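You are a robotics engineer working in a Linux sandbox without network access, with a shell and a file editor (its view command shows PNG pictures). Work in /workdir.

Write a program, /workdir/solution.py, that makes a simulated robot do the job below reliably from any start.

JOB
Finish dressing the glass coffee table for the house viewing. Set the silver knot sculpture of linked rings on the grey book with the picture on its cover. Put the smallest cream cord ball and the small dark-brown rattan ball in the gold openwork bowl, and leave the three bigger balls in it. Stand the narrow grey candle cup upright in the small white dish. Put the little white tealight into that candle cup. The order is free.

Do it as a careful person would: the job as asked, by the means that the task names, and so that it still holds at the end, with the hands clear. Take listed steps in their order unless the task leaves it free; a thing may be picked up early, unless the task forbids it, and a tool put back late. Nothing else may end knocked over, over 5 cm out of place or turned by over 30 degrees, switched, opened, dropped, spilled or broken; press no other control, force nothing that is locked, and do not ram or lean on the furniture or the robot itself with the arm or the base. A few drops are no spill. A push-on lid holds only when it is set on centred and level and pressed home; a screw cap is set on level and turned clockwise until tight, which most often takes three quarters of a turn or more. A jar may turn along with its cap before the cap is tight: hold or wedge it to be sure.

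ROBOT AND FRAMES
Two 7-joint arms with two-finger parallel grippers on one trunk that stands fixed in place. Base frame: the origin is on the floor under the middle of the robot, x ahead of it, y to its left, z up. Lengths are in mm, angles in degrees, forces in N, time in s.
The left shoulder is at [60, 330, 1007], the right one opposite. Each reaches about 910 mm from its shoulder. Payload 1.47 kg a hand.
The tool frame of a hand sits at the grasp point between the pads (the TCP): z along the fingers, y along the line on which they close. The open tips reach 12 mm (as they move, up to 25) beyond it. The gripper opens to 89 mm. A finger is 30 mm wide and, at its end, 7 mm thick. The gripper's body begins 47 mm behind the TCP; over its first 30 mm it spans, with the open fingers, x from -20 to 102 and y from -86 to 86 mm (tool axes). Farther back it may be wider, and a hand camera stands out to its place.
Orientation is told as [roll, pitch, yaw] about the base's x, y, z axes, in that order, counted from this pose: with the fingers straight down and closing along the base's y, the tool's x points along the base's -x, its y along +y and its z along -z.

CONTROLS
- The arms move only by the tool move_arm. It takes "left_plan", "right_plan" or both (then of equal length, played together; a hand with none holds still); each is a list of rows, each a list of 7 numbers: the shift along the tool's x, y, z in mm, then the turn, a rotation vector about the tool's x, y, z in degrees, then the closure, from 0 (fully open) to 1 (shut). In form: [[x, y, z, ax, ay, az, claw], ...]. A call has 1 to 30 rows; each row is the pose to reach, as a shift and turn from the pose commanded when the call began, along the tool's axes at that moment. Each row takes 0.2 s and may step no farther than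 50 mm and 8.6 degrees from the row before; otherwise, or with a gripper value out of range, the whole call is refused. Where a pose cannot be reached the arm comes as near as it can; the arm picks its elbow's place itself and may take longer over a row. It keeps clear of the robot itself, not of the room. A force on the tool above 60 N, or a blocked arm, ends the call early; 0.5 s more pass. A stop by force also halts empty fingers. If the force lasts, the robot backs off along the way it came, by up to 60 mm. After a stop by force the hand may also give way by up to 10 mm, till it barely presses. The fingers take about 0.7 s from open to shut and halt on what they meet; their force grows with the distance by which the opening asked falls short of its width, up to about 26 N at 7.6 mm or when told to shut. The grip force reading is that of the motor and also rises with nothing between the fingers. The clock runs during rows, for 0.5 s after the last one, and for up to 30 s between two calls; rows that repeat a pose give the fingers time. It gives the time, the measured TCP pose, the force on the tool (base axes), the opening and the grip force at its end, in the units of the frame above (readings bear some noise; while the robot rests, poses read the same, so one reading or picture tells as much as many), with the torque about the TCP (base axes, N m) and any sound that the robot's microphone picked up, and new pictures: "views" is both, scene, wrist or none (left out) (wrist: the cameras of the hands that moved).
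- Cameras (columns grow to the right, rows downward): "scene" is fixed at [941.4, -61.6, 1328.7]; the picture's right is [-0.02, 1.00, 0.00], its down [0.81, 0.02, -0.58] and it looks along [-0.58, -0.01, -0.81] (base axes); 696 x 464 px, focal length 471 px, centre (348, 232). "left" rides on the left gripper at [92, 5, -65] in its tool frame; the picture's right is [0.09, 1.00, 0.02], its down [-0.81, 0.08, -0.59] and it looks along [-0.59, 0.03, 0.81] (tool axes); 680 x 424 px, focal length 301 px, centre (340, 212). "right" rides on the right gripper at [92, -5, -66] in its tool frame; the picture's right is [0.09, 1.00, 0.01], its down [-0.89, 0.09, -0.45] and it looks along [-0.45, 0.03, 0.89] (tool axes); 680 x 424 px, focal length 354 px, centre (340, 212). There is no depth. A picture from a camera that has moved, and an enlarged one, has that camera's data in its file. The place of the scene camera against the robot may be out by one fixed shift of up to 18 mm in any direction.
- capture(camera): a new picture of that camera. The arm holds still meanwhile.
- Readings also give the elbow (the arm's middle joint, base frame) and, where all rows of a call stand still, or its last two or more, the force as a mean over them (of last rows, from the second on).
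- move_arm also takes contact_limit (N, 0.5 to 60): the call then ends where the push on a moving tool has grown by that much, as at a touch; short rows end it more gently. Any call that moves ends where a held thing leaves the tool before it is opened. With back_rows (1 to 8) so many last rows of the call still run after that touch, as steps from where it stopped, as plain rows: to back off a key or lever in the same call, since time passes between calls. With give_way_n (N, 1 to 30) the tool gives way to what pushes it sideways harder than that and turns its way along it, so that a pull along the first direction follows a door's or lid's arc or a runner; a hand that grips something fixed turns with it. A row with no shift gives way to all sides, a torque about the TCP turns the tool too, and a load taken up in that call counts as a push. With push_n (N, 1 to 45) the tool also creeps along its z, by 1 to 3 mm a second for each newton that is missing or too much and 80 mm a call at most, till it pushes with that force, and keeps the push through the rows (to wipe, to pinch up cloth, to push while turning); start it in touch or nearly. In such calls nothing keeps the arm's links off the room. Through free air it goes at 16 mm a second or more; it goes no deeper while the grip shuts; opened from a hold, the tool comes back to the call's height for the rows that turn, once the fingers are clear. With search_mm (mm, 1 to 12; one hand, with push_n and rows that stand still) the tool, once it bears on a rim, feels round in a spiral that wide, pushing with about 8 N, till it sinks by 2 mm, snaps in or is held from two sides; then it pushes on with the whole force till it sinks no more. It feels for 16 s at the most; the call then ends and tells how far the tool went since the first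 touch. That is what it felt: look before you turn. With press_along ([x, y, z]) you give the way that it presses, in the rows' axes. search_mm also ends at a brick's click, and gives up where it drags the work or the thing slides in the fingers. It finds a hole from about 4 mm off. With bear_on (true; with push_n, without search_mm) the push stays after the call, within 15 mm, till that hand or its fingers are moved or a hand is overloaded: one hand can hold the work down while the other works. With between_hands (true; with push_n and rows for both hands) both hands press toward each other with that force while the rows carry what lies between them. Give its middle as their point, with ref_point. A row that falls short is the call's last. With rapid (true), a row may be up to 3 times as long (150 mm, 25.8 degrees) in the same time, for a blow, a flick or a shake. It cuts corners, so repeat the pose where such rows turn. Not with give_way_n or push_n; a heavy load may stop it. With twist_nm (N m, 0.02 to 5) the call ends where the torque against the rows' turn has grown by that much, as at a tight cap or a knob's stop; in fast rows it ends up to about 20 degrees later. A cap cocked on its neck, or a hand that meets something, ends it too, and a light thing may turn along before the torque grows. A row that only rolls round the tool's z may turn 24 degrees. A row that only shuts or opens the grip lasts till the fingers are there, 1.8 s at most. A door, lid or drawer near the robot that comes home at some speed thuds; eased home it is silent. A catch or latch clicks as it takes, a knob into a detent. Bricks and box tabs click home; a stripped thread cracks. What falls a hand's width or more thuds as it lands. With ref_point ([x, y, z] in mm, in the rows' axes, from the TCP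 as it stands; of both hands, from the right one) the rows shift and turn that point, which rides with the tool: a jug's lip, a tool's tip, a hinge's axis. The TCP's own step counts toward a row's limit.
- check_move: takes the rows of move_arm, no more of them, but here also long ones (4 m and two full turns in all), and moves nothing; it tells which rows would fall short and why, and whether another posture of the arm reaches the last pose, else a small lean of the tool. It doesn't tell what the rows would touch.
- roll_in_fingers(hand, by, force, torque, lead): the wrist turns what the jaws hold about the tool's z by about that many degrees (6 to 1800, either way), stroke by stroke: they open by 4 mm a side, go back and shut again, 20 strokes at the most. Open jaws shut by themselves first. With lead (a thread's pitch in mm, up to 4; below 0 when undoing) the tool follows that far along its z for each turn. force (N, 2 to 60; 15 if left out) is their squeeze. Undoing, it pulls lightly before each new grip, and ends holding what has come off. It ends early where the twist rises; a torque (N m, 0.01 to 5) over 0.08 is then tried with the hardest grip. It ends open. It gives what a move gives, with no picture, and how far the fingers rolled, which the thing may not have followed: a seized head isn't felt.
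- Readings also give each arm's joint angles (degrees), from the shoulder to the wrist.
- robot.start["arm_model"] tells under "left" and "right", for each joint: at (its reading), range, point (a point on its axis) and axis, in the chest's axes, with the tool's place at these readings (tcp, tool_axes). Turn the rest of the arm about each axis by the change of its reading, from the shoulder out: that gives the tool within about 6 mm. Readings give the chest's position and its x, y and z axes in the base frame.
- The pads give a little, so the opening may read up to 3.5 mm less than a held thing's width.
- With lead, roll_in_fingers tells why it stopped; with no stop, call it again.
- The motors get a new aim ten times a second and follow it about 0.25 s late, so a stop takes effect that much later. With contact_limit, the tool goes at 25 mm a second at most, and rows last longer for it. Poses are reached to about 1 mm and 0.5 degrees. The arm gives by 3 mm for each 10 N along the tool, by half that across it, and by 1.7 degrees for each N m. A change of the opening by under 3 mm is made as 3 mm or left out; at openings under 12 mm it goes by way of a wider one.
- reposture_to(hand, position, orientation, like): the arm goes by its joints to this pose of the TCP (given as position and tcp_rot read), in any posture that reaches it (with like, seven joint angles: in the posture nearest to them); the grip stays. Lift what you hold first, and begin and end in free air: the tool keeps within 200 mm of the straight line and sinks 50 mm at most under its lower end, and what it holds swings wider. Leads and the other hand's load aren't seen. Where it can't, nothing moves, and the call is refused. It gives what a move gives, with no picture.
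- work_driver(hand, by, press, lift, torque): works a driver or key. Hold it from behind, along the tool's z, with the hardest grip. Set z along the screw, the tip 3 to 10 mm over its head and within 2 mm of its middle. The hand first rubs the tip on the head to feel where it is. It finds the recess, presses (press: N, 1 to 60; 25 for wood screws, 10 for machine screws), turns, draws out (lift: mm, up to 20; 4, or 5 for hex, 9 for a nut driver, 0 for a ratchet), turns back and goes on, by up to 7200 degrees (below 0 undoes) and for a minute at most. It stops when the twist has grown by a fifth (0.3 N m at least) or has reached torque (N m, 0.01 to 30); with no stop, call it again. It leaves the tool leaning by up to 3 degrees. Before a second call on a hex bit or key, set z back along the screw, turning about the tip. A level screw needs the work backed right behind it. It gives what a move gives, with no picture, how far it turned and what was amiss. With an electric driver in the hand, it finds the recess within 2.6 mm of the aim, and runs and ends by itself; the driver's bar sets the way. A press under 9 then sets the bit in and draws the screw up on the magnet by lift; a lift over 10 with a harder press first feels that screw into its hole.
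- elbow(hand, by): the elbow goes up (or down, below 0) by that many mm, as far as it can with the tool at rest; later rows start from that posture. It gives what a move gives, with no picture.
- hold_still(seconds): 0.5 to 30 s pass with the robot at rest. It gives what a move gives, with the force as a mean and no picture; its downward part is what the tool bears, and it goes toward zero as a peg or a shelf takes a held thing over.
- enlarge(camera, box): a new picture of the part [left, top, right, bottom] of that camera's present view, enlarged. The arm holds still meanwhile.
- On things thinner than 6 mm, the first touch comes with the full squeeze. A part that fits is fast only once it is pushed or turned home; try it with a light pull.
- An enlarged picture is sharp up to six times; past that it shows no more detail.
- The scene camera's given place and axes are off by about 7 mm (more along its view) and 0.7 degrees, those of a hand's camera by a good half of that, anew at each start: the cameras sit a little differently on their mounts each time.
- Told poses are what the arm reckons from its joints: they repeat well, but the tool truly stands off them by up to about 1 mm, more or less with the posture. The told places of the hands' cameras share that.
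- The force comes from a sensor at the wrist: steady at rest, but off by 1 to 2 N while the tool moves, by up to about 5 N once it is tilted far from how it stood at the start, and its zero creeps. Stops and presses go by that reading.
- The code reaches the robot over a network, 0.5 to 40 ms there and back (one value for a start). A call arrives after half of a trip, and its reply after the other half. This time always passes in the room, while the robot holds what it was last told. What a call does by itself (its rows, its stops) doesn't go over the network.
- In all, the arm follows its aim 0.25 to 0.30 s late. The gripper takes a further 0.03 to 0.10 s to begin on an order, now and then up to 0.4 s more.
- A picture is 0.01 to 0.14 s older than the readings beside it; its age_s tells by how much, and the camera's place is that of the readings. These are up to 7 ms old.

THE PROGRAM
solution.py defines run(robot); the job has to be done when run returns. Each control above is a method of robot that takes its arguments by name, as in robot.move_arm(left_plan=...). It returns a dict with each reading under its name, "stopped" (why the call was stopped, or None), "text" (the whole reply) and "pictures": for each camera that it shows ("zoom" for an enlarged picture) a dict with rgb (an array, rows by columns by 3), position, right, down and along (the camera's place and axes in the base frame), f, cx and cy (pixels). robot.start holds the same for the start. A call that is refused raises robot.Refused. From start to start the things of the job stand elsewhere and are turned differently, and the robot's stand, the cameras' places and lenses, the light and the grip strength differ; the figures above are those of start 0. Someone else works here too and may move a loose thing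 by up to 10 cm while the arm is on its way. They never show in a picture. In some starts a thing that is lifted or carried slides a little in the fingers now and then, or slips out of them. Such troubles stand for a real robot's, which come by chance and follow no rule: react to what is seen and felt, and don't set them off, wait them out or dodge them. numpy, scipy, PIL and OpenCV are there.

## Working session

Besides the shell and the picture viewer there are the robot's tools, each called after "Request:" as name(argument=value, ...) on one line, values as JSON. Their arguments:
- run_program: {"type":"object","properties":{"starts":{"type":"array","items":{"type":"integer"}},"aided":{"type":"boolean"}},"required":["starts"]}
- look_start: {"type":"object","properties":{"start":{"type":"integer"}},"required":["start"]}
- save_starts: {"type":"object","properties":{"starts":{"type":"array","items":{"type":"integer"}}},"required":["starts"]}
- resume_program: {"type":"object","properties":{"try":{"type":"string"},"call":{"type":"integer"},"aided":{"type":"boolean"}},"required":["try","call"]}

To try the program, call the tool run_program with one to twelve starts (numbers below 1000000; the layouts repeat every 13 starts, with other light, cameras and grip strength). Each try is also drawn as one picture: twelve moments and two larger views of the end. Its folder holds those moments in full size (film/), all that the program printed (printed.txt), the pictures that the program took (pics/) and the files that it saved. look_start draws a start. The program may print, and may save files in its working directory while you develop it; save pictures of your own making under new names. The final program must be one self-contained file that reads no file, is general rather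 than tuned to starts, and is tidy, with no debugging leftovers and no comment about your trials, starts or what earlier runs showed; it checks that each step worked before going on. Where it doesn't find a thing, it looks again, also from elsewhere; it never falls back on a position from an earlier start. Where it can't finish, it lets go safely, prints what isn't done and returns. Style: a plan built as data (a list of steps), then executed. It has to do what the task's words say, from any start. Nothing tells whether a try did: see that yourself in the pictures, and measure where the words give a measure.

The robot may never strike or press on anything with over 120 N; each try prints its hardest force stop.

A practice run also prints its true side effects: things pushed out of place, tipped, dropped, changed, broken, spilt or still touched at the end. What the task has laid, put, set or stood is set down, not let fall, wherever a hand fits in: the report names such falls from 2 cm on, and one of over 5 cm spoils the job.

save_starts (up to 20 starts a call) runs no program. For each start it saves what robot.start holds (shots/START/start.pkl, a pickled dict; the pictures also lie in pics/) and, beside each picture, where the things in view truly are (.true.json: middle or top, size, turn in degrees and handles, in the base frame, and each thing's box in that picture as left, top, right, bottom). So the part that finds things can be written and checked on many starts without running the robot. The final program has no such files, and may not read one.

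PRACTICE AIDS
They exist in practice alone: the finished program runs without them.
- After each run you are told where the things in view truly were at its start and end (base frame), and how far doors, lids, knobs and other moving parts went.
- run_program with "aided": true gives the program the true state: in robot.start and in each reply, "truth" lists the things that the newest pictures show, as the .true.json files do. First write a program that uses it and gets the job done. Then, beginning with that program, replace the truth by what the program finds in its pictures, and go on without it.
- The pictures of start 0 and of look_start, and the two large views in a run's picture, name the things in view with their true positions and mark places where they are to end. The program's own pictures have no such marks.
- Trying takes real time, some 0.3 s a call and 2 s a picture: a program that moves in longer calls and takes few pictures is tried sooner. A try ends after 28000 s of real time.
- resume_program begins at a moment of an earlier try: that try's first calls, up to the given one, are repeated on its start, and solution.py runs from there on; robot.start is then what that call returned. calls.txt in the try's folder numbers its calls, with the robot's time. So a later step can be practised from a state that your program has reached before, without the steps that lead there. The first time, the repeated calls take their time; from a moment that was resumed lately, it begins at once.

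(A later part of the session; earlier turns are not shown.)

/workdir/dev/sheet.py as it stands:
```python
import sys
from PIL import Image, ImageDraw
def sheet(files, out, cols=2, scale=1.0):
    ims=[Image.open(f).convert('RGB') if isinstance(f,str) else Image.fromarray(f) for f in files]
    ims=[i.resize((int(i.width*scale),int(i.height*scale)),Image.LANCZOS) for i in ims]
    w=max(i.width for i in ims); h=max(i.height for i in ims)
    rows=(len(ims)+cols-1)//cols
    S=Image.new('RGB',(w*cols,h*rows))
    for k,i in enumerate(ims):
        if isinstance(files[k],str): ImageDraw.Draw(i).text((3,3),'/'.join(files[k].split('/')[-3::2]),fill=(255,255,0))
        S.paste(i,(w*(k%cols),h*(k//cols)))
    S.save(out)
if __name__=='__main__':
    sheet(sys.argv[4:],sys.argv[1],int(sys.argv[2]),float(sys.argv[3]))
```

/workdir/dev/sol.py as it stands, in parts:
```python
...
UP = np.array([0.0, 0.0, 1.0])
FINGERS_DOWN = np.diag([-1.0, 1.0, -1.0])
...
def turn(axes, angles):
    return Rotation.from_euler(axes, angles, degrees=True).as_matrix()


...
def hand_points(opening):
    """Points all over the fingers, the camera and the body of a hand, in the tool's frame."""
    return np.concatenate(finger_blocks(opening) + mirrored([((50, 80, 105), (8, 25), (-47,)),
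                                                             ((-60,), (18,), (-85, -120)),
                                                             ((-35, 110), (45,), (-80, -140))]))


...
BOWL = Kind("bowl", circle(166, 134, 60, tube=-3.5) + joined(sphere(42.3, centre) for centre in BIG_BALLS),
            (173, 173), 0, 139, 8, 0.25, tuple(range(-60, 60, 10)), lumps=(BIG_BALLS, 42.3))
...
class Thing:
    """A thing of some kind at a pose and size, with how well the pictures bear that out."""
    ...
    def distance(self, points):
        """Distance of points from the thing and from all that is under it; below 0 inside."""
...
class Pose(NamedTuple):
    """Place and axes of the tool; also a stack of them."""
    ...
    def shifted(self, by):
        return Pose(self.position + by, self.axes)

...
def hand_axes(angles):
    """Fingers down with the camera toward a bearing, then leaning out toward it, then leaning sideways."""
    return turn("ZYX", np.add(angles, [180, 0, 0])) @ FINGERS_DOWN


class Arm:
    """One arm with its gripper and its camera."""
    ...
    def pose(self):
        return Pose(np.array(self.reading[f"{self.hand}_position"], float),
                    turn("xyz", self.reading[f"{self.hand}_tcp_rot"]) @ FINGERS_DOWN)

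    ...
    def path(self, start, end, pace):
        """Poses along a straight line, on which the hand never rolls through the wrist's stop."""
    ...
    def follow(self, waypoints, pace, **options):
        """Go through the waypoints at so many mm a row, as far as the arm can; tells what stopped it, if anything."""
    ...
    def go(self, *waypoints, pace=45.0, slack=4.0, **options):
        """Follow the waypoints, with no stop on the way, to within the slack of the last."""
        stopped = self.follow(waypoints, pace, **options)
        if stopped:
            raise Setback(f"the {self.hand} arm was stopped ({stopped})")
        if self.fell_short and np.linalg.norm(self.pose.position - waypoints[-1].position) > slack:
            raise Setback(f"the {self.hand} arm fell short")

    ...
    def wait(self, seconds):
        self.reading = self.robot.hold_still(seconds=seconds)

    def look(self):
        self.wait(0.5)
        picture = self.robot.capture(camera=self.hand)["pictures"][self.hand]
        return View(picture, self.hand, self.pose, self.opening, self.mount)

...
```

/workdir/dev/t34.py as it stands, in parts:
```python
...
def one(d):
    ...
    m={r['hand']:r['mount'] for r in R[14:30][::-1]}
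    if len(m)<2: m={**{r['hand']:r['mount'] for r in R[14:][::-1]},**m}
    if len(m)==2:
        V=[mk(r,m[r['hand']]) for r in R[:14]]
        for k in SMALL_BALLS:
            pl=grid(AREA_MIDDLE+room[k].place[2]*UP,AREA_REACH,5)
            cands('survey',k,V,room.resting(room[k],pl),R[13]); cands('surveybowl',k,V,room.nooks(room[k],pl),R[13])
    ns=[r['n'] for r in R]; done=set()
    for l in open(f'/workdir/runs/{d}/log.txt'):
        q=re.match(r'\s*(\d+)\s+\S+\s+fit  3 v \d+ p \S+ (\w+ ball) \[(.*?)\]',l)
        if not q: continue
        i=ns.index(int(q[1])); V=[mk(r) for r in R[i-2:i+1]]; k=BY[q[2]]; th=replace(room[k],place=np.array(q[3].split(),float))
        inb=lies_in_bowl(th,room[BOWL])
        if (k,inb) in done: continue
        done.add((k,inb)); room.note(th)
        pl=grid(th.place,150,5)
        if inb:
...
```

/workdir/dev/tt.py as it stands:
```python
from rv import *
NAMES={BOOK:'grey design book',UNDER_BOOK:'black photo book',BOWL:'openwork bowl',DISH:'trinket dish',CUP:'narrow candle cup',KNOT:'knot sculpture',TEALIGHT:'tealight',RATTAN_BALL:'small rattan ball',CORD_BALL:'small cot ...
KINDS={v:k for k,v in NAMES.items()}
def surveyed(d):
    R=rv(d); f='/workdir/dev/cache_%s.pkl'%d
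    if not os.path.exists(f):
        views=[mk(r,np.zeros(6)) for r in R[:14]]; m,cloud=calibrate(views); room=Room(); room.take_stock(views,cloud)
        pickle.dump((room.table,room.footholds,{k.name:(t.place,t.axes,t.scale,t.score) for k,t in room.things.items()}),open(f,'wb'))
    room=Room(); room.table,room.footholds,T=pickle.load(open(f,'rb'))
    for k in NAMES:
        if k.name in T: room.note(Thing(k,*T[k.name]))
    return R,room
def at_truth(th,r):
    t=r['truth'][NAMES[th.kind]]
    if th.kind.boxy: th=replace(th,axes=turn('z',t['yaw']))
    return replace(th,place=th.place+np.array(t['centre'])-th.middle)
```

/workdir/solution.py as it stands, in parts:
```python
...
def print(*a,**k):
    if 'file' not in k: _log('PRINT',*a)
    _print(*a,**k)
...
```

View /workdir/dev/b.png

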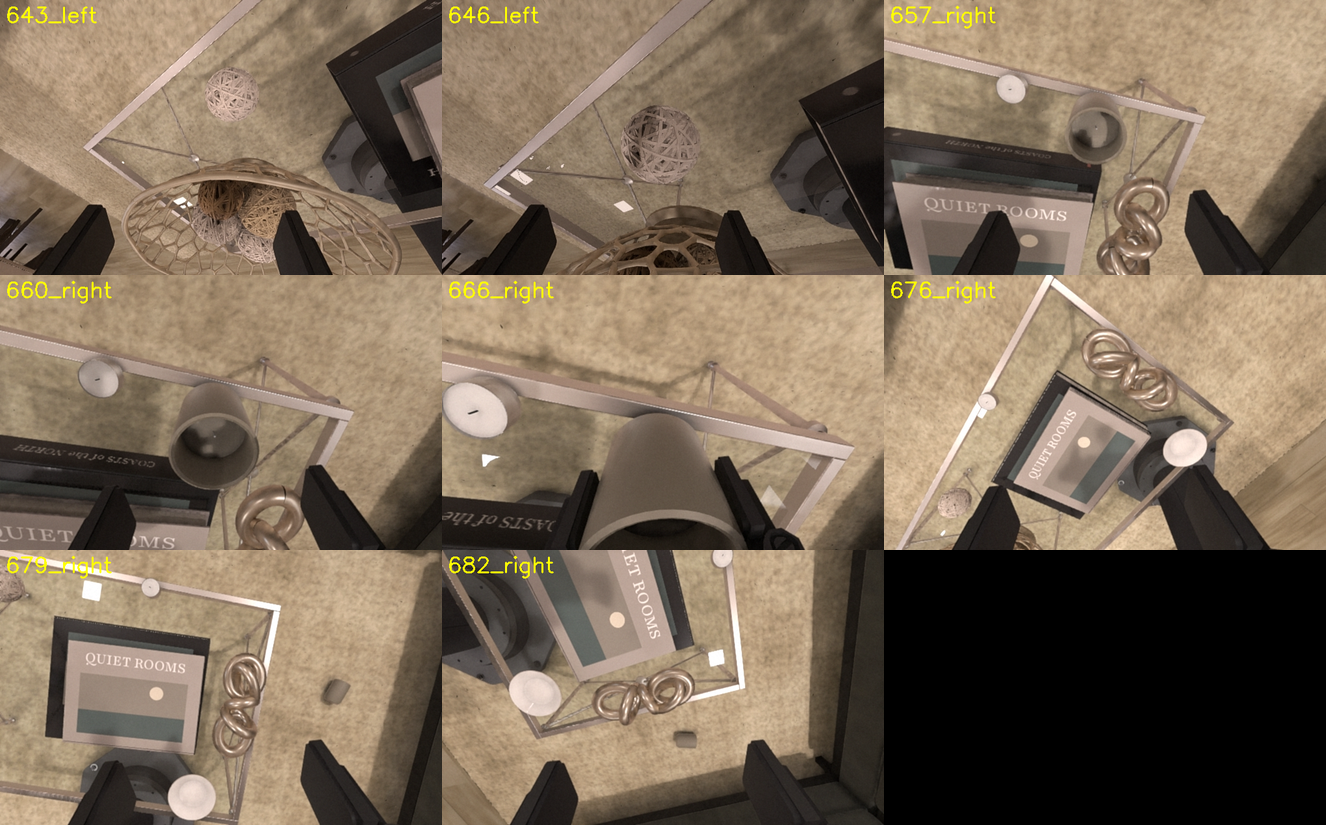

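```bash
cd /workdir && grep -H "TRUTH slid\|left the tool" runs/*/log.txt | grep -v "019_\|020_\|021_" | sed 's/runs\///; s/\/log.txt//' | cut -c1-170 | head -70; echo; grep -H "left the tool" runs/0{23,33,38,41,44}*/printed.txt | sed 's/runs\///; s/\/printed.txt//' | cut -c1-130
```

```text
012_start52:450 659.8   stop: stopped in row 3 (left hand): the held thing left the tool; the commanded pose is now the measured one ([459.2, 248.0, 490.4], [0.0, 0.2, -0
012_start52:450 659.8 PRINT set the knot on the grey book: the left arm was stopped (stopped in row 3 (left hand): the held thing left the tool; the commanded pose is now
012_start52:475 691.0   stop: stopped in row 3 (left hand): the held thing left the tool; the commanded pose is now the measured one ([455.3, 250.6, 487.5], [-0.1, -0.1, 
012_start52:475 691.0 PRINT set the knot on the grey book: the left arm was stopped (stopped in row 3 (left hand): the held thing left the tool; the commanded pose is now
012_start52:500 722.1   stop: stopped in row 4 (left hand): the held thing left the tool; the commanded pose is now the measured one ([450.7, 255.0, 505.8], [0.0, -0.4, -
012_start52:500 722.1 PRINT set the knot on the grey book: the left arm was stopped (stopped in row 4 (left hand): the held thing left the tool; the commanded pose is now
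012_start52:525 754.4   stop: stopped in row 3 (left hand): the held thing left the tool; the commanded pose is now the measured one ([452.7, 259.8, 493.4], [0.5, 0.0, -0
012_start52:525 754.4 PRINT set the knot on the grey book: the left arm was stopped (stopped in row 3 (left hand): the held thing left the tool; the commanded pose is now
012_start52:550 787.2   stop: stopped in row 4 (left hand): the held thing left the tool; the commanded pose is now the measured one ([458.0, 273.1, 507.7], [0.2, -0.1, -
012_start52:550 787.2 PRINT set the knot on the grey book: the left arm was stopped (stopped in row 4 (left hand): the held thing left the tool; the commanded pose is now
015_start52:233 330.8       TRUTH slid knot sculpture [ 0.8 -0.3  0.9] tilt 12 at [467.0, -7.0, 551.0] w 21.3
015_start52:236 334.7       TRUTH slid knot sculpture [-0.6  0.3 -0.2] tilt 21 at [473.0, 100.0, 553.0] w 21.3
015_start52:239 338.5       TRUTH slid knot sculpture [ 0.7 -0.5  0.2] tilt 12 at [405.0, 93.0, 551.0] w 21.3
015_start52:242 342.8       TRUTH slid knot sculpture [-0.2 -0.1  0.3] tilt 4 at [466.0, 34.0, 509.0] w 21.3
015_start53:134 203.2       TRUTH slid narrow candle cup [  0.    0.9 108. ] tilt 0 at [623.0, -177.0, 430.0] w 0.0
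015_start53:134 203.2   stop: stopped in row 4 (right hand): the held thing left the tool; the commanded pose is now the measured one ([621.9, -177.7, 555.7], [-0.6, 0.2,
015_start53:134 203.2 PRINT stand the candle cup in the dish: the right arm was stopped (stopped in row 4 (right hand): the held thing left the tool; the commanded pose i
015_start53:289 400.0       TRUTH slid knot sculpture [-0.6  0.6  3.5] tilt 5 at [451.0, -73.0, 509.0] w 20.8
015_start53:298 410.0       TRUTH slid knot sculpture [-0.4 -0.4  3.8] tilt 13 at [400.0, 13.0, 550.0] w 20.8
015_start53:301 413.8       TRUTH slid knot sculpture [0.1 1.4 2.4] tilt 9 at [455.0, -32.0, 548.0] w 20.8
015_start53:304 418.6       TRUTH slid knot sculpture [-0.8 -1.2  0.5] tilt 5 at [450.0, -75.0, 504.0] w 20.8
015_start53:306 421.7       TRUTH slid knot sculpture [ 2.  -0.1  0.7] tilt 0 at [451.0, -74.0, 488.0] w 20.5
015_start54: 63 110.2       TRUTH slid small rattan ball [-1.2  0.  -9.6] tilt 29 at [476.0, -286.0, 594.0] w 60.4
015_start54:234 348.6       TRUTH slid knot sculpture [0.2 1.2 0.1] tilt 11 at [548.0, 37.0, 562.0] w 21.2
015_start54:237 352.5       TRUTH slid knot sculpture [ 0.5 -0.6  0.1] tilt 26 at [466.0, 30.0, 564.0] w 21.2
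015_start54:240 356.3       TRUTH slid knot sculpture [-0.   0.4  0.2] tilt 12 at [469.0, 191.0, 561.0] w 21.2
015_start54:243 361.1       TRUTH slid knot sculpture [ 0.4 -0.5 -0.5] tilt 0 at [540.0, 71.0, 519.0] w 21.2
015_start55:247 357.8       TRUTH slid knot sculpture [ 0.3  0.3 -0.4] tilt 11 at [523.0, 63.0, 556.0] w 20.0
015_start55:250 361.6       TRUTH slid knot sculpture [ 0.5 -0.1 -0. ] tilt 21 at [388.0, 48.0, 559.0] w 20.0
015_start55:253 365.4       TRUTH slid knot sculpture [-1.6  0.2  0.2] tilt 11 at [469.0, 17.0, 557.0] w 20.0
015_start55:256 370.6       TRUTH slid knot sculpture [ 0.4 -0.1  0.1] tilt 0 at [484.0, -18.0, 505.0] w 20.0
015_start56:214 314.4       TRUTH slid knot sculpture [ 0.9 -0.2  0.5] tilt 11 at [528.0, -27.0, 565.0] w 22.0
015_start56:217 318.3       TRUTH slid knot sculpture [-1.5  0.9 -0.2] tilt 18 at [417.0, -10.0, 566.0] w 21.6
015_start56:220 322.1       TRUTH slid knot sculpture [-1.5 -0.9 -0.4] tilt 9 at [484.0, -52.0, 566.0] w 21.6
015_start56:223 327.1       TRUTH slid knot sculpture [1.7 0.6 0.3] tilt 2 at [475.0, -88.0, 528.0] w 21.6
018_start63: 97 162.7       TRUTH slid small cotton cord ball [-2.  -0.1  2.1] tilt 40 at [429.0, 321.0, 586.0] w 47.2
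018_start64:132 211.9       TRUTH slid narrow candle cup [-0.4 -0.3 36. ] tilt 1 at [333.0, -19.0, 496.0] w 62.4
018_start64:186 287.8       TRUTH slid narrow candle cup [0.3 0.3 2.9] tilt 0 at [336.0, -18.0, 527.0] w 60.9
018_start64:193 299.3       TRUTH slid narrow candle cup [-1.9 -0.3 10.7] tilt 0 at [673.0, -212.0, 437.0] w 60.9
018_start64:274 414.1       TRUTH slid tealight [-0.3 -0.7  2.5] tilt 0 at [273.0, 69.0, 559.0] w 33.9
018_start64:308 461.9       TRUTH slid knot sculpture [-1.9 -0.6  2. ] tilt 4 at [409.0, 107.0, 587.0] w 20.1
018_start73: 64 112.0       TRUTH slid small rattan ball [-2.8 -0.4 -0.3] tilt 17 at [414.0, 304.0, 511.0] w 62.3
018_start73:231 337.0       TRUTH slid knot sculpture [-0.1  0.3  6.3] tilt 1 at [530.0, -302.0, 510.0] w 20.6
022_start104:196 299.7       TRUTH slid knot sculpture [-2.6  1.1  0.3] tilt 0 at [464.0, 62.0, 526.0] w 21.1
022_start105: 94 157.5       TRUTH slid small cotton cord ball [-3.5  1.   2.9] tilt 24 at [435.0, 286.0, 596.0] w 48.1
022_start107:224 348.3       TRUTH slid tealight [-0.6  0.6  2.5] tilt 0 at [306.0, -184.0, 528.0] w 34.0
022_start107:230 356.4       TRUTH slid tealight [-0.2 -0.6  2.6] tilt 0 at [306.0, -183.0, 476.0] w 34.0
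022_start109:227 342.5       TRUTH slid knot sculpture [0.9 0.9 4. ] tilt 1 at [386.0, 9.0, 525.0] w 20.5
022_start109:230 345.4       TRUTH slid knot sculpture [ 0.6 -0.7  6. ] tilt 2 at [478.0, -51.0, 518.0] w 20.5
022_start111:163 256.1       TRUTH slid tealight [-1.3  0.2  2.2] tilt 0 at [640.0, -119.0, 425.0] w 32.6
022_start111:193 298.1       TRUTH slid tealight [-0.4 -0.4  3.7] tilt 0 at [274.0, -45.0, 519.0] w 32.6
022_start111:199 306.0       TRUTH slid tealight [ 0.2 -0.5  4.1] tilt 0 at [274.0, -43.0, 466.0] w 32.6
022_start111:227 347.6       TRUTH slid knot sculpture [-0.3  0.8  5.3] tilt 0 at [383.0, 22.0, 517.0] w 21.5
022_start115:127 205.2       TRUTH slid narrow candle cup [  8.    1.3 103.4] tilt 0 at [678.0, -237.0, 434.0] w 0.0
022_start115:127 205.2   stop: stopped in row 5 (right hand): the held thing left the tool; the commanded pose is now the measured one ([669.8, -237.5, 556.1], [0.3, 0.3,
022_start115:127 205.2 PRINT stand the candle cup in the dish: the right arm was stopped (stopped in row 5 (right hand): the held thing left the tool; the commanded pose 
022_start115:164 255.2       TRUTH slid narrow candle cup [  0.5  -7.8 116.9] tilt 0 at [677.0, -231.0, 434.0] w 0.0
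022_start115:164 255.2   stop: stopped in row 5 (right hand): the held thing left the tool; the commanded pose is now the measured one ([678.2, -238.6, 568.8], [0.2, 0.0,
022_start115:164 255.2 PRINT stand the candle cup in the dish: the right arm was stopped (stopped in row 5 (right hand): the held thing left the tool; the commanded pose 
022_start115:317 471.4       TRUTH slid tealight [-0.4  0.2  3. ] tilt 0 at [271.0, -93.0, 483.0] w 33.6
036_start213:191 302.3       TRUTH slid narrow candle cup [-0.5 -0.6  4.1] tilt 0 at [681.0, -134.0, 431.0] w 60.1
036_start213:379 571.4       TRUTH slid knot sculpture [-1.2  0.1  2.8] tilt 5 at [384.0, 40.0, 525.0] w 20.3
036_start213:385 581.1       TRUTH slid knot sculpture [ 1.1 -0.4  0.2] tilt 0 at [474.0, -48.0, 489.0] w 20.3
036_start215:102 168.8       TRUTH slid small cotton cord ball [-0.3  0.1 -2.8] tilt 34 at [485.0, 292.0, 586.0] w 38.3
039_start228:106 178.6       TRUTH slid small cotton cord ball [-3.5 -1.4 -2.4] tilt 12 at [575.0, 354.0, 460.0] w 46.1
039_start230:242 357.9       TRUTH slid knot sculpture [-0.6  0.6  3.5] tilt 1 at [485.0, -74.0, 530.0] w 21.6

023_start200:stand the candle cup in the dish: the right arm was stopped (stopped in row 5 (right hand): the held thing left the t
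023_start200:stand the candle cup in the dish: the right arm was stopped (stopped in row 5 (right hand): the held thing left the t
033_start212:put the small cord ball in the bowl: the left arm was stopped (stopped in row 5 (left hand): the held thing left the 
033_start222:stand the candle cup in the dish: the right arm was stopped (stopped in row 4 (right hand): the held thing left the t
038_start225:stand the candle cup in the dish: the right arm was stopped (stopped in row 5 (right hand): the held thing left the t
038_start230:stand the candle cup in the dish: the right arm was stopped (stopped in row 5 (right hand): the held thing left the t
038_start232:stand the candle cup in the dish: the right arm was stopped (stopped in row 5 (right hand): the held thing left the t
041_start241:stand the candle cup in the dish: the right arm was stopped (stopped in row 5 (right hand): the held thing left the t
041_start245:set the knot on the grey book: the right arm was stopped (stopped in row 4 (right hand): the held thing left the tool
044_start252:put the small cord ball in the bowl: the left arm was stopped (stopped in row 3 (left hand): the held thing left the 
044_start252:stand the candle cup in the dish: the right arm was stopped (stopped in row 6 (right hand): the held thing left the t
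044_start256:stand the candle cup in the dish: the right arm was stopped (stopped in row 5 (right hand): the held thing left the t
044_start259:stand the candle cup in the dish: the right arm was stopped (stopped in row 5 (right hand): the held thing left the t
```

```bash
cd /workdir && sed -n 60,194p src/20_shape.py
```

```text
KNOT_RINGS = np.array([  # centre and two half axes of each ring
    [[-61.8, 0.1, 11.4], [40.1, 2.3, -0.6], [-1.0, 34.4, 1.9]],
    [[-23.1, -0.9, 42.7], [13.5, 28.8, -1.5], [-10.0, 1.7, 30.6]],
    [[11.2, -0.8, 38.3], [-8.0, 23.9, 0.1], [4.1, -0.2, 24.4]],
    [[46.0, -0.9, 41.9], [32.6, 19.0, 15.0], [3.0, -11.3, 24.8]],
    [[61.6, -0.7, 10.9], [40.6, -0.5, 2.0], [0.3, 34.4, 1.8]]])


def knot_shape():
    """The outlines of the rings, without the stretches that lie under other rings."""
    shape = joined(tube_oval(*ring, 26, KNOT_TUBE) for ring in KNOT_RINGS)
    flank = shape.points + shape.radii[:, None] * unit(np.cross(shape.tangents, -UP))
    apart = shape.points[None] - flank[:, None]
    covered = ((np.hypot(apart[..., 0], apart[..., 1]) < KNOT_TUBE - 2) & (apart[..., 2] > 0)).any(1)
    return Shape(*(values[~covered] for values in vars(shape).values()))


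@dataclass(frozen=True, eq=False)
class Kind:
    """What one sort of thing looks like at its usual size, and how it is searched for."""
    name: str
    shape: Shape
    half: tuple          # half its length and width
    bottom: float
    top: float
    step: float          # mesh of the search grid
    enough: float        # the support from which it counts as found
    yaws: tuple = (0.0,)
    boxy: bool = False
    lumps: tuple = ()    # centres and radius of the spheres that make it up; with none it is a plain block


BOOK = Kind("grey book", rectangle(-120, 120, -93, 93, 12) + rectangle(-96, 96, -71, 38, 9)
            + line([-96, -27, 0.0], [96, -27, 0.0], 14), (120, 93), -22, 0, 8, 0.5, tuple(range(0, 360, 6)), True)
UNDER_BOOK = Kind("black book", rectangle(-145, 145, -115.5, 115.5, 16),
                  (145, 115.5), -36, 0, 5, 0.3, tuple(range(-90, 90, 3)), True)
BIG_BALLS = np.array([49 * direction(yaw) + 73 * UP for yaw in (0, 120, 240)])
BOWL = Kind("bowl", circle(166, 134, 60, tube=-3.5) + joined(sphere(42.3, centre) for centre in BIG_BALLS),
            (173, 173), 0, 139, 8, 0.25, tuple(range(-60, 60, 10)), lumps=(BIG_BALLS, 42.3))
DISH = Kind("dish", circle(49.5, 22, 48), (50, 50), 0, 22, 5, 0.5)
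CUP = Kind("candle cup", circle(31, 84, 28) + circle(27, 84, 28) + circle(29.3, 5, 20, outward=True)
           + flanks(30.3, 84, 7), (31, 31), 0, 84, 5, 0.37)
TEALIGHT = Kind("tealight", circle(17, 14.5, 32), (17.3, 17.3), 0, 15.4, 3.5, 0.5)
KNOT = Kind("knot", knot_shape(), (112, 46), 0, 84, 8, 0.27, tuple(range(0, 360, 10)), True,
            (joined(oval(*ring, 24) for ring in KNOT_RINGS).points, KNOT_TUBE))
RATTAN_BALL = Kind("rattan ball", sphere(31.5), (31.5, 31.5), -31, 31.5, 5, 0.5, lumps=(np.zeros((1, 3)), 31.5))
CORD_BALL = replace(RATTAN_BALL, name="cord ball")
SMALL_BALLS = (RATTAN_BALL, CORD_BALL)
DISH_FLOOR = 7.5


def bowl_lining(offset):
    """Radii and heights of the surface that runs inside the bowl's wall at the given distance."""
    radii = np.linspace(0, 166, 30)
    slope = np.arctan(250 * radii / 166 ** 2)
    return radii - (offset + 4) * np.sin(slope), 9 + 125 * (radii / 166) ** 2 + (offset + 4) * np.cos(slope)


@dataclass(frozen=True, eq=False)
class Thing:
    """A thing of some kind at a pose and size, with how well the pictures bear that out."""
    kind: Kind
    place: np.ndarray
    axes: np.ndarray = field(default_factory=lambda: np.eye(3))
    scale: np.ndarray = field(default_factory=lambda: np.ones(3))
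    score: float = 0.0

    def point(self, local):
        return self.place + (self.scale * local) @ self.axes.T

    def outline(self, view):
        shape = self.kind.shape
        return view.outline(self.point(shape.points), shape.tangents @ self.axes.T, shape.radii * self.scale[1])

    def faces(self, view):
        shape = self.kind.shape
        return ((view.eye - self.point(shape.points)) * (shape.facing @ self.axes.T)).sum(1) >= 0

    def varied(self, change):
        """Shifted by change[:3], turned by change[3:6], grown by change[6] percent and stretched by change[7:]."""
        return replace(self, place=self.place + change[:3], scale=self.scale * (1 + (change[6] + change[7:]) / 100),
                       axes=Rotation.from_rotvec(change[3:6], degrees=True).as_matrix() @ self.axes)

    def gap(self, points):
        """Level distance of points from the thing's footprint; below 0 inside it."""
        local = np.abs((points - self.middle) @ turn("z", self.yaw))[..., :2]
        if not self.kind.boxy:
            return np.linalg.norm(local, axis=-1) - self.radius
        beyond = local - self.scale[:2] * self.kind.half
        return np.linalg.norm(np.maximum(beyond, 0), axis=-1) + np.minimum(beyond.max(-1), 0)

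    def distance(self, points):
        """Distance of points from the thing and from all that is under it; below 0 inside."""
        gap, above = self.gap(points), points[..., 2] - self.top
        distance = block = np.hypot(np.maximum(gap, 0), np.maximum(above, 0)) + np.minimum(np.maximum(gap, above), 0)
        if self.kind.lumps:
            centres, radius = self.kind.lumps
            apart = points[block < 20][:, None] - self.point(centres)
            apart[..., 2] = np.maximum(apart[..., 2], 0)
            distance = block.copy()
            distance[block < 20] = np.linalg.norm(apart, axis=-1).min(1) - radius * self.scale[0]
        if self.kind is BOWL:
            spoke = gap + self.radius
            wall = self.bottom + self.scale[2] * np.interp(spoke / self.scale[0], *bowl_lining(0))
            distance = np.minimum(distance, np.maximum(block, (points[..., 2] - wall) / np.hypot(1, spoke / 110)))
        return distance

    def carried(self, start, end):
        """Where the thing is once the hand that holds it has gone from one pose to another."""
        rotation = end.axes @ start.axes.T
        return replace(self, place=end.position + rotation @ (self.place - start.position), axes=rotation @ self.axes)

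    @property
    def middle(self):
        return self.point(UP * (self.kind.bottom + self.kind.top) / 2)

    @property
    def radius(self):
        return float(self.kind.half[0] * self.scale[0])

    @property
    def top(self):
        return float(self.place[2] + self.kind.top * self.scale[2])

    @property
    def bottom(self):
        return float(self.place[2] + self.kind.bottom * self.scale[2])

    @property
    def yaw(self):
        return heading(self.axes[:, 0])

    @property
    def tilt(self):
        return float(np.degrees(np.arccos(np.clip(self.axes[2, 2], -1, 1))))
```

```bash
cd /workdir && cat > dev/t_cup1.py <<'EOF'


def run(robot):
    arm = Arm(robot, "right")
    arm.claw = 1.0

    def show(tag):
        r = arm.reading
        c = robot.capture(camera="scene")
        t = [x for x in c["truth"] if x["name"] == "narrow candle cup"]
        print(tag, r.get("t"), r["right_position"], r["right_tcp_rot"], "F", r["right_contact_force"], "w", r["right_width"],
              r["right_finger_force"], (r.get("stopped") or "")[:60], t and (t[0]["centre"], t[0]["tilt"], t[0].get("size")))
    arm.wait(0.5)
    show("grip")
    arm.follow([arm.pose.shifted(12 * UP)], 4)
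    show("12")
    for k in range(5):
        arm.follow([arm.pose.shifted(24 * UP)], 25)
        show("up")
EOF
cat dev/sol.py dev/t_cup1.py > solution.py
```

```text
(no output)
```

Request:
resume_program(try="044_start252", call=616, aided=true)

```text
start 252: the program ran to its end; ended at 931 s after 14 calls; force stops 0; side effects: votive was dropped, not set down; ball was dropped, not set down; small cotton cord ball was let fall 16 cm into its place; picture: runs/045_start252/film.png
truly, at the start (base frame, mm): knot sculpture middle [495.0, -246.0, 431.0], turned 1.0 degrees; grey design book middle [476.0, -49.0, 436.0], turned -85.0 degrees; small cotton cord ball middle [663.0, 58.0, 420.0], turned 174.0 degrees; small rattan ball middle [288.0, 63.0, 419.0], turned 173.0 degrees; narrow candle cup middle [680.0, -137.0, 431.0], turned -72.0 degrees; trinket dish top [290.0, -190.0, 397.0], turned -81.0 degrees; tealight middle [688.0, -30.0, 397.0], turned 78.0 degrees; votive top [680.0, -137.0, 393.0], turned -72.0 degrees; medium twine ball middle [471.0, 273.0, 462.0], turned -138.0 degrees; medium cotton cord ball middle [483.0, 355.0, 463.0], turned -141.0 degrees; openwork bowl middle [452.0, 317.0, 458.0], turned -135.0 degrees; medium cotton cord ball middle [404.0, 322.0, 462.0], turned -133.0 degrees; grey design book cover middle [477.0, -49.0, 445.0], turned to -0.0 degrees (shut 0.0, open 175.0); black photo book cover middle [489.0, -27.0, 424.0], turned to -0.0 degrees (shut 0.0, open 175.0)
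truly, at the end (base frame, mm): knot sculpture middle [495.0, -246.0, 431.0], turned 1.0 degrees; grey design book middle [476.0, -49.0, 436.0], turned -85.0 degrees; small cotton cord ball middle [632.0, 226.0, 421.0], turned -162.0 degrees; small rattan ball middle [538.0, 302.0, 476.0], turned -141.0 degrees; narrow candle cup middle [676.0, -139.0, 475.0], turned -74.0 degrees; tealight middle [688.0, -30.0, 397.0], turned 78.0 degrees; votive top [675.0, -138.0, 437.0], turned -74.0 degrees; grey design book cover middle [477.0, -49.0, 445.0], turned to -0.0 degrees (shut 0.0, open 175.0); black photo book cover middle [489.0, -27.0, 424.0], turned to -0.0 degrees (shut 0.0, open 175.0); black photo book middle [491.0, -27.0, 407.0], turned 94.0 degrees; medium cotton cord ball middle [486.0, 351.0, 463.0], turned -143.0 degrees; medium cotton cord ball middle [408.0, 319.0, 462.0], turned -132.0 degrees; openwork bowl middle [456.0, 313.0, 458.0], turned -135.0 degrees; medium twine ball middle [474.0, 270.0, 462.0], turned -138.0 degrees; glass coffee table middle [461.0, 123.0, 201.0], turned -89.0 degrees
truly, parts that move: grey design book cover turns from 0 (shut) to 175 (open) degrees: -0 at the start, -0 to -0 on the way, -0 at the end; black photo book cover turns from 0 (shut) to 175 (open) degrees: -0 at the start, -0 to -0 on the way, -0 at the end
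grip 925.4 [679.8, -136.4, 448.7] [0.3, 4.9, -160.0] F [0.5, 0.4, 0.2] w 61.5 28.4  ([680.0, -137.0, 431.0], 0, [62.0, 60.0, 84.0])
12 926.7 [680.1, -136.7, 461.2] [0.3, 4.9, -160.0] F [0.0, 0.2, -2.0] w 61.5 28.3  ([681.0, -138.0, 444.0], 0, [62.0, 60.0, 84.0])
up 927.7 [680.1, -136.3, 485.1] [0.3, 4.9, -160.0] F [0.3, 0.3, -1.9] w 61.5 27.7  ([681.0, -137.0, 468.0], 0, [62.0, 60.0, 84.0])
up 928.4 [677.5, -136.9, 505.7] [0.3, 4.5, -160.0] F [-0.9, -0.1, -2.7] w 61.5 27.9  ([678.0, -138.0, 488.0], 0, [62.0, 60.0, 84.0])
up 929.4 [679.7, -136.3, 532.6] [0.3, 4.9, -160.0] F [0.5, 0.0, -1.5] w 61.5 28.1  ([680.0, -137.0, 515.0], 0, [62.0, 60.0, 84.0])
up 930.3 [680.1, -136.2, 556.7] [0.3, 4.9, -160.0] F [0.0, 0.0, -1.7] w 61.5 27.3  ([681.0, -137.0, 539.0], 0, [62.0, 60.0, 84.0])
up 931.1 [678.7, -136.6, 580.1] [0.3, 4.8, -160.0] F [0.0, 0.1, -0.2] w 62.1 0.1  ([676.0, -139.0, 475.0], 2, [62.0, 60.0, 84.0])
```

```bash
cd /workdir; awk '$1>=205 && $1<=225' runs/044_start252/calls.txt | tr '\n' ';'; cat > dev/t_cup2.py <<'EOF'


def run(robot):
    arm = Arm(robot, "left")
    r = arm.reading
    print(r["text"][:900])
    c = robot.capture(camera="scene")
    for x in c["truth"]:
        if "ball" in x["name"] or "bowl" in x["name"]:
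            print(x)
    robot.enlarge(camera="scene", box=[400, 150, 696, 420])
    robot.capture(camera="left")
    other = Arm(robot, "right")
    other.go(Pose(np.array([520.0, -150.0, 600.0]), hand_axes([70, 55, 0])), slack=np.inf)
    other.look()
EOF
cat dev/sol.py dev/t_cup2.py > solution.py
```

```text
205 327.2 s hold_still;206 327.2 s capture;207 328.4 s move_arm;208 329.3 s move_arm;209 332.8 s move_arm;210 334.6 s move_arm;211 336.7 s move_arm;212 337.7 s move_arm;213 339.6 s move_arm;214 340.6 s hold_still;215 340.6 s capture;216 343.4 s move_arm;217 344.4 s hold_still;218 344.4 s capture;219 347.2 s move_arm;220 348.2 s hold_still;221 348.2 s capture;222 353.0 s move_arm;223 354.0 s hold_still;224 354.0 s capture;225 356.8 s move_arm;
```

Request:
resume_program(try="044_start252", call=209, aided=true)

```text
start 252: the program ran to its end; ended at 338 s after 6 calls; force stops 0; side effects: coral bowl is still touched; ball was dropped, not set down; small cotton cord ball was let fall 16 cm into its place; picture: runs/046_start252/film.png
truly, at the start (base frame, mm): knot sculpture middle [495.0, -246.0, 431.0], turned 1.0 degrees; grey design book middle [476.0, -49.0, 436.0], turned -85.0 degrees; small cotton cord ball middle [663.0, 58.0, 420.0], turned 174.0 degrees; small rattan ball middle [288.0, 63.0, 419.0], turned 173.0 degrees; narrow candle cup middle [680.0, -137.0, 431.0], turned -72.0 degrees; trinket dish top [290.0, -190.0, 397.0], turned -81.0 degrees; tealight middle [688.0, -30.0, 397.0], turned 78.0 degrees; votive top [680.0, -137.0, 393.0], turned -72.0 degrees; medium twine ball middle [471.0, 273.0, 462.0], turned -138.0 degrees; medium cotton cord ball middle [483.0, 355.0, 463.0], turned -141.0 degrees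; openwork bowl middle [452.0, 317.0, 458.0], turned -135.0 degrees; medium cotton cord ball middle [404.0, 322.0, 462.0], turned -133.0 degrees; grey design book cover middle [477.0, -49.0, 445.0], turned to -0.0 degrees (shut 0.0, open 175.0); black photo book cover middle [489.0, -27.0, 424.0], turned to -0.0 degrees (shut 0.0, open 175.0)
truly, at the end (base frame, mm): knot sculpture middle [495.0, -246.0, 431.0], turned 1.0 degrees; grey design book middle [476.0, -49.0, 436.0], turned -85.0 degrees; small cotton cord ball middle [632.0, 226.0, 421.0], turned -162.0 degrees; small rattan ball middle [536.0, 304.0, 476.0], turned -141.0 degrees; narrow candle cup middle [680.0, -137.0, 431.0], turned -72.0 degrees; tealight middle [688.0, -30.0, 397.0], turned 78.0 degrees; medium twine ball middle [471.0, 272.0, 461.0], turned -139.0 degrees; grey design book cover middle [477.0, -49.0, 445.0], turned to -0.0 degrees (shut 0.0, open 175.0); medium cotton cord ball middle [484.0, 353.0, 463.0], turned -143.0 degrees; openwork bowl middle [453.0, 315.0, 458.0], turned -135.0 degrees; glass coffee table middle [461.0, 123.0, 201.0], turned -89.0 degrees; black photo book cover middle [489.0, -27.0, 424.0], turned to -0.0 degrees (shut 0.0, open 175.0); black photo book middle [491.0, -27.0, 407.0], turned 94.0 degrees; medium cotton cord ball middle [405.0, 321.0, 462.0], turned -132.0 degrees; trinket dish middle [290.0, -190.0, 400.0], turned -81.0 degrees
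truly, parts that move: grey design book cover turns from 0 (shut) to 175 (open) degrees: -0 at the start, -0 to -0 on the way, -0 at the end; black photo book cover turns from 0 (shut) to 175 (open) degrees: -0 at the start, -0 to -0 on the way, -0 at the end
t: 332.8
left_position: [632.4, 222.9, 440.8]
left_tcp_rot: [-10.2, -10.4, 140.1]
left_contact_force: [-1.2, -0.4, 1.9]
left_ft_torque: [0.1, 0.01, -0.02]
left_width: 86.1
left_finger_force: 0.0
left_joint angles: [13.0, 91.0, 1.5, 58.9, -25.6, 37.6, -6.4]
left_elbow: [344.0, 263.2, 949.1]
right_position: [399.7, -480.4, 760.1]
right_tcp_rot: [-0.2, -0.1, 156.1]
right_contact_force: [-0.2, 0.7, 0.1]
right_ft_torque: [-0.1, -0.04, 0.0]
right_width: 88.8
right_finger_force: 0.2
right_joint angles: [-23.4, 7.3, -0.5, 149.4, 0.8, 23.4, -0.7]
right_elbow: [141.9, -365.8, 1291.0]
left joints allow a turn about the tool's z of: [180.0, -210.0]
chest position: [-0.3, -0.1, 1006.9]
chest axes: [[1.0, 0.0, 0.0001], [0.0, 1.0, 0.0], [-0.0001, 0.0, 1.0]]
stopped in row 14 (left hand): the force on the tool changed by as much as was asked; the commanded pose now lies on the row's line, as far along a
{'name': 'small cotton cord ball', 'centre': [632.0, 226.0, 421.0], 'size': [64.0, 65.0, 65.0], 'yaw': -162.0, 'tilt': 86, 'foot_top_z': [383.0, 459.0]}
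{'name': 'small rattan ball', 'centre': [536.0, 304.0, 476.0], 'size': [63.0, 63.0, 63.0], 'yaw': -141.0, 'tilt': 5, 'foot_top_z': [442.0, 511.0]}
{'name': 'medium twine ball', 'centre': [471.0, 272.0, 461.0], 'size': [84.0, 85.0, 85.0], 'yaw': -139.0, 'tilt': 46, 'foot_top_z': [390.0, 533.0]}
{'name': 'medium cotton cord ball', 'centre': [484.0, 353.0, 463.0], 'size': [84.0, 85.0, 85.0], 'yaw': -143.0, 'tilt': 72, 'foot_top_z': [404.0, 522.0]}
{'name': 'openwork bowl', 'centre': [453.0, 315.0, 458.0], 'size': [341.0, 333.0, 137.0], 'yaw': -135.0, 'tilt': 0, 'foot_top_z': [389.0, 526.0]}
```

```bash
cd /workdir; ls runs | tail -3; ls runs/046_start252/pics | grep png | sort -n | tail -5; python - <<'EOF'
import sys,glob,os
sys.path.insert(0,'/workdir/dev')
from sheet import sheet
F=sorted(glob.glob('/workdir/runs/046_start252/pics/*.png'),key=lambda f:int(os.path.basename(f).split('_')[0]))[-4:]
sheet(F,'/workdir/dev/a.png',2,1.0)
EOF
```

```text
044_start259
045_start252
046_start252
242_scene.png
243_zoom.png
244_left.png
247_right.png
```

View /workdir/dev/a.png

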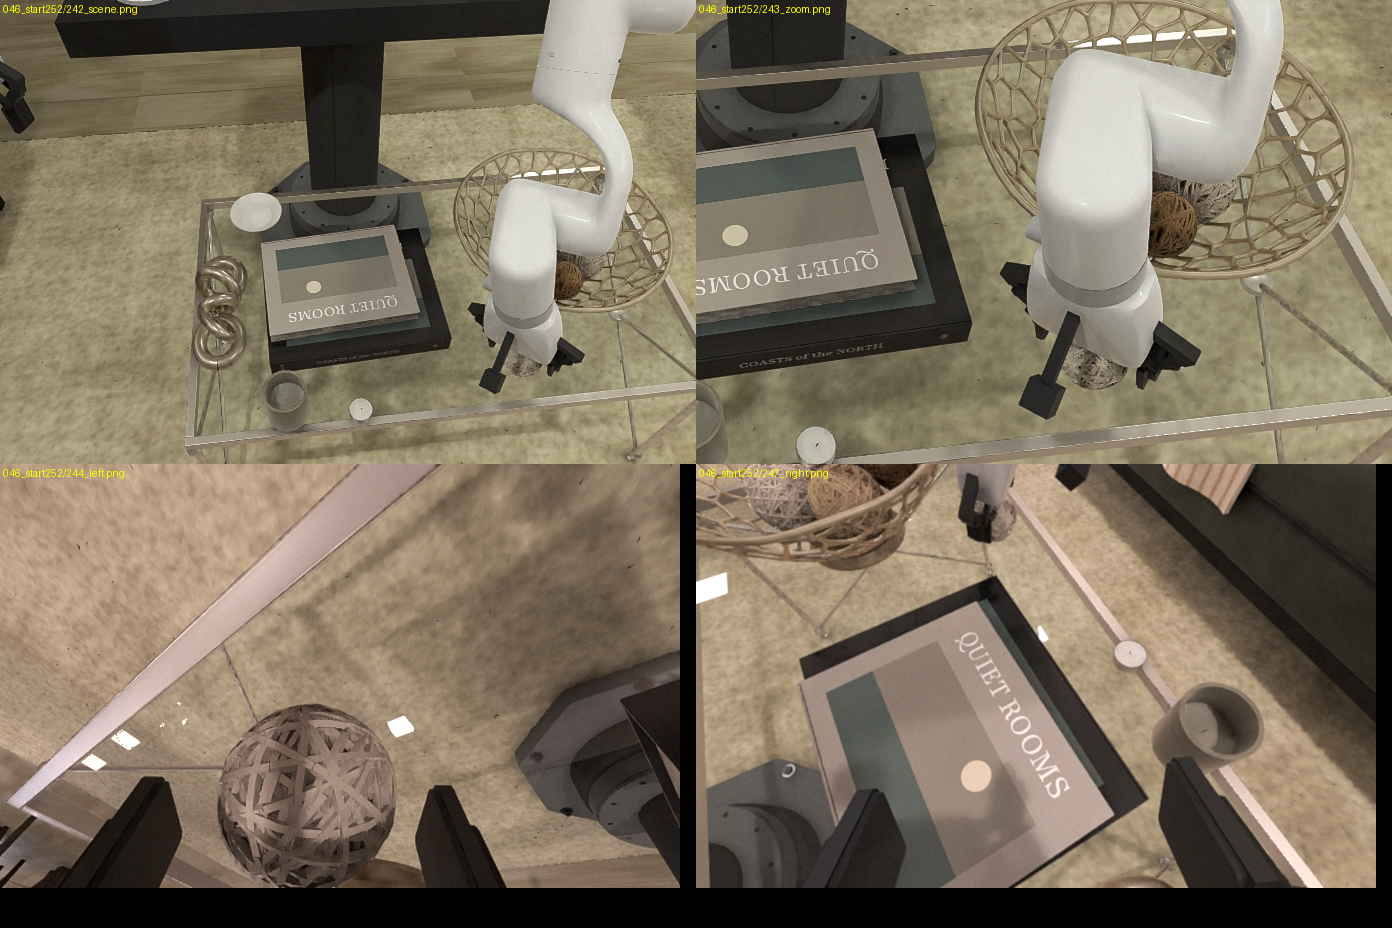

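```bash
cd /workdir && cp dev/sol.py solution.py && cat > dev/t38.py <<'EOF'
import sys; sys.path.insert(0,'/workdir/dev')
from sol import *
np.set_printoptions(precision=1,suppress=True)
R=turn("xyz",[-10.2,-10.4,140.1])@FINGERS_DOWN; p=np.array([632.4,222.9,440.8])
a=np.radians(np.arange(-60,10,3))
rim=np.c_[453+166*np.cos(a),315+166*np.sin(a),np.full(len(a),523)]
print(((rim-p)@R)[4:19])
bowl=Thing(BOWL,np.array([453,315,389.]),scale=np.full(3,0.99))
P=p+hand_points(86)@R.T
d=bowl.distance(P); i=np.argsort(d)[:5]; print(d[i],hand_points(86)[i])
print(len(hand_points(86)))
EOF
python dev/t38.py
```

```text
[[-46.7  53.5 -85.8]
 [-45.7  44.9 -84.5]
 [-45.2  36.4 -83. ]
 [-45.1  27.8 -81.5]
 [-45.4  19.3 -79.9]
 [-46.2  10.8 -78.2]
 [-47.5   2.4 -76.5]
 [-49.2  -6.  -74.7]
 [-51.3 -14.2 -72.8]
 [-53.8 -22.3 -70.9]
 [-56.8 -30.2 -68.9]
 [-60.2 -37.9 -66.9]
 [-64.  -45.4 -64.8]
 [-68.2 -52.8 -62.7]
 [-72.8 -59.8 -60.6]]
[4.3 6.7 7.  8.9 9.1] [[-35.   45.  -80. ]
 [-15.   50.   13.4]
 [-15.   43.   13.4]
 [-15.   50.    1.4]
 [-15.   43.    1.4]]
104
```

```bash
cd /workdir; cat dev/t26.py; grep -n "finger_blocks\|hand_points\|mirrored" src/*.py; (time python dev/t26.py) > dev/t26_before.txt 2>&1; tail -75 dev/t26_before.txt | cut -c1-170
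```

```text
from tt import *
import sys
from multiprocessing import Pool
class FakeRobot:
    start={}
    class Refused(Exception): pass
def one(d):
    R,room=surveyed(d)
    job=Job(FakeRobot()); job.room=room
    out=[]
    for step in PLAN:
        s=step.thing.name[:8]+':'
        for k in range(4):
            try:
                arm,hold,station=job.choose(step)
            except Setback as e:
                s+=' FAIL(%s)'%e; break
            th=room[step.thing]
            goal=station or step.goal(room,th)
            c,pose=best_set_down(arm,room,th,hold,goal)
            lean=lambda p: np.degrees(np.arccos(-p.axes[2,2]))
            s+=' %s[sp %.0f/%.0f ln %.0f/%.0f%s]'%(arm.hand[0],arm.spare_reach(hold.pose),arm.spare_reach(pose),lean(hold.pose),lean(pose),' st' if station else '')
            room.note(th.carried(hold.pose,pose))
            if not station: break
        out.append(s)
    return d+' L%d '%(int(d.split('start')[1])%13)+' | '.join(out)
ds=['022_start%d'%i for i in range(104,117) if i!=113]+['018_start61']
with Pool(4) as p:
    for r in p.imap(one,ds): print(r,flush=True)
src/00_head.py:58:def mirrored(blocks):
src/00_head.py:63:def finger_blocks(opening):
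src/00_head.py:65:    return mirrored([((-15, 0, 15), (pad, pad + 7), (tip - 12, tip)),
src/00_head.py:71:def hand_points(opening):
src/00_head.py:73:    return np.concatenate(finger_blocks(opening) + mirrored([((50, 80, 105), (8, 25), (-47,)),
src/10_view.py:18:        for block in finger_blocks(opening):
src/60_plan.py:92:        points = poses.position[part, None] + hand_points(opening) @ poses.axes[part].transpose(0, 2, 1)
022_start104 L0 rattan b: r[sp 4/151 ln 22/10] | cord bal: r[sp 36/187 ln 0/10] | candle c: l[sp 16/14 ln 5/5] | tealight: l[sp 64/21 ln 0/0] | knot: l[sp 141/134 ln 10/1
/workdir/dev/t26.py:21: RuntimeWarning: invalid value encountered in arccos
  lean=lambda p: np.degrees(np.arccos(-p.axes[2,2]))
022_start105 L1 rattan b: l[sp 35/182 ln 0/10] | cord bal: l[sp 15/149 ln 14/10] | candle c: r[sp 36/23 ln 5/5] | tealight: r[sp 10/54 ln 20/20 st] r[sp 11/8 ln 0/0] | kn
022_start106 L2 rattan b: r[sp 2/165 ln 14/10] | cord bal: r[sp 60/184 ln 0/10] | candle c: l[sp 18/7 ln 20/20] | tealight: l[sp 56/13 ln 10/10] | knot: l[sp 185/109 ln 1
022_start107 L3 rattan b: l[sp 62/156 ln 0/10] | cord bal: r[sp 4/2 ln 22/31] | candle c: r[sp 18/15 ln 10/10] | tealight: r[sp 6/59 ln 25/25 st] r[sp 12/43 ln nan/nan] |
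022_start108 L4 rattan b: l[sp 55/181 ln 0/10] | cord bal: l[sp 17/161 ln 20/10] | candle c: r[sp 19/30 ln 5/5] | tealight: r[sp 7/28 ln 5/5 st] r[sp 12/13 ln 0/0] | knot
/workdir/dev/t26.py:21: RuntimeWarning: invalid value encountered in arccos
  lean=lambda p: np.degrees(np.arccos(-p.axes[2,2]))
022_start109 L5 rattan b: l[sp 39/185 ln 0/10] | cord bal: l[sp 17/155 ln 20/10] | candle c: r[sp 11/15 ln 5/5] | tealight: r[sp 1/62 ln 25/25 st] r[sp 10/27 ln nan/nan] 
022_start110 L6 rattan b: l[sp 57/199 ln 0/10] | cord bal: l[sp 2/15 ln 36/30 st] l[sp 3/129 ln 30/10] | candle c: r[sp 18/28 ln 10/10] | tealight: r[sp 9/41 ln 10/10 st]
/workdir/dev/t26.py:21: RuntimeWarning: invalid value encountered in arccos
  lean=lambda p: np.degrees(np.arccos(-p.axes[2,2]))
022_start111 L7 rattan b: l[sp 47/148 ln 0/10] | cord bal: l[sp 11/196 ln 22/10] | candle c: r[sp 54/30 ln 0/0] | tealight: r[sp 12/36 ln 10/10 st] r[sp 9/30 ln nan/nan] 
022_start112 L8 rattan b: l[sp 23/167 ln 0/10] | cord bal: r[sp 2/33 ln 30/0] | candle c: r[sp 16/23 ln 5/5] | tealight: r[sp 4/128 ln 15/15 st] r[sp 86/42 ln 0/0] | knot
022_start114 L10 rattan b: l[sp 64/128 ln 0/10] | cord bal: l[sp 2/17 ln 30/10 st] l[sp 21/192 ln 14/10] | candle c: r[sp 7/20 ln 25/25] | tealight: r[sp 4/135 ln 30/30 s
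022_start115 L11 rattan b: l[sp 18/190 ln 0/10] | cord bal: l[sp 17/156 ln 20/10] | candle c: r[sp 25/19 ln 0/0] | tealight: r[sp 3/60 ln 25/25 st] r[sp 8/19 ln nan/nan] 
022_start116 L12 rattan b: l[sp 40/159 ln 0/10] | cord bal: l[sp 13/178 ln 14/10] | candle c: r[sp 22/37 ln 0/0] | tealight: l[sp 2/119 ln 20/20 st] r[sp 51/37 ln 0/0] | 
018_start61 L9 rattan b: l[sp 16/95 ln 0/10] | cord bal: l[sp 14/168 ln 20/10] | candle c: r[sp 15/25 ln 5/5] | tealight: r[sp 12/28 ln 5/5 st] r[sp 13/8 ln 0/0] | knot: 

real	0m21.684s
user	0m41.252s
sys	0m0.664s
```

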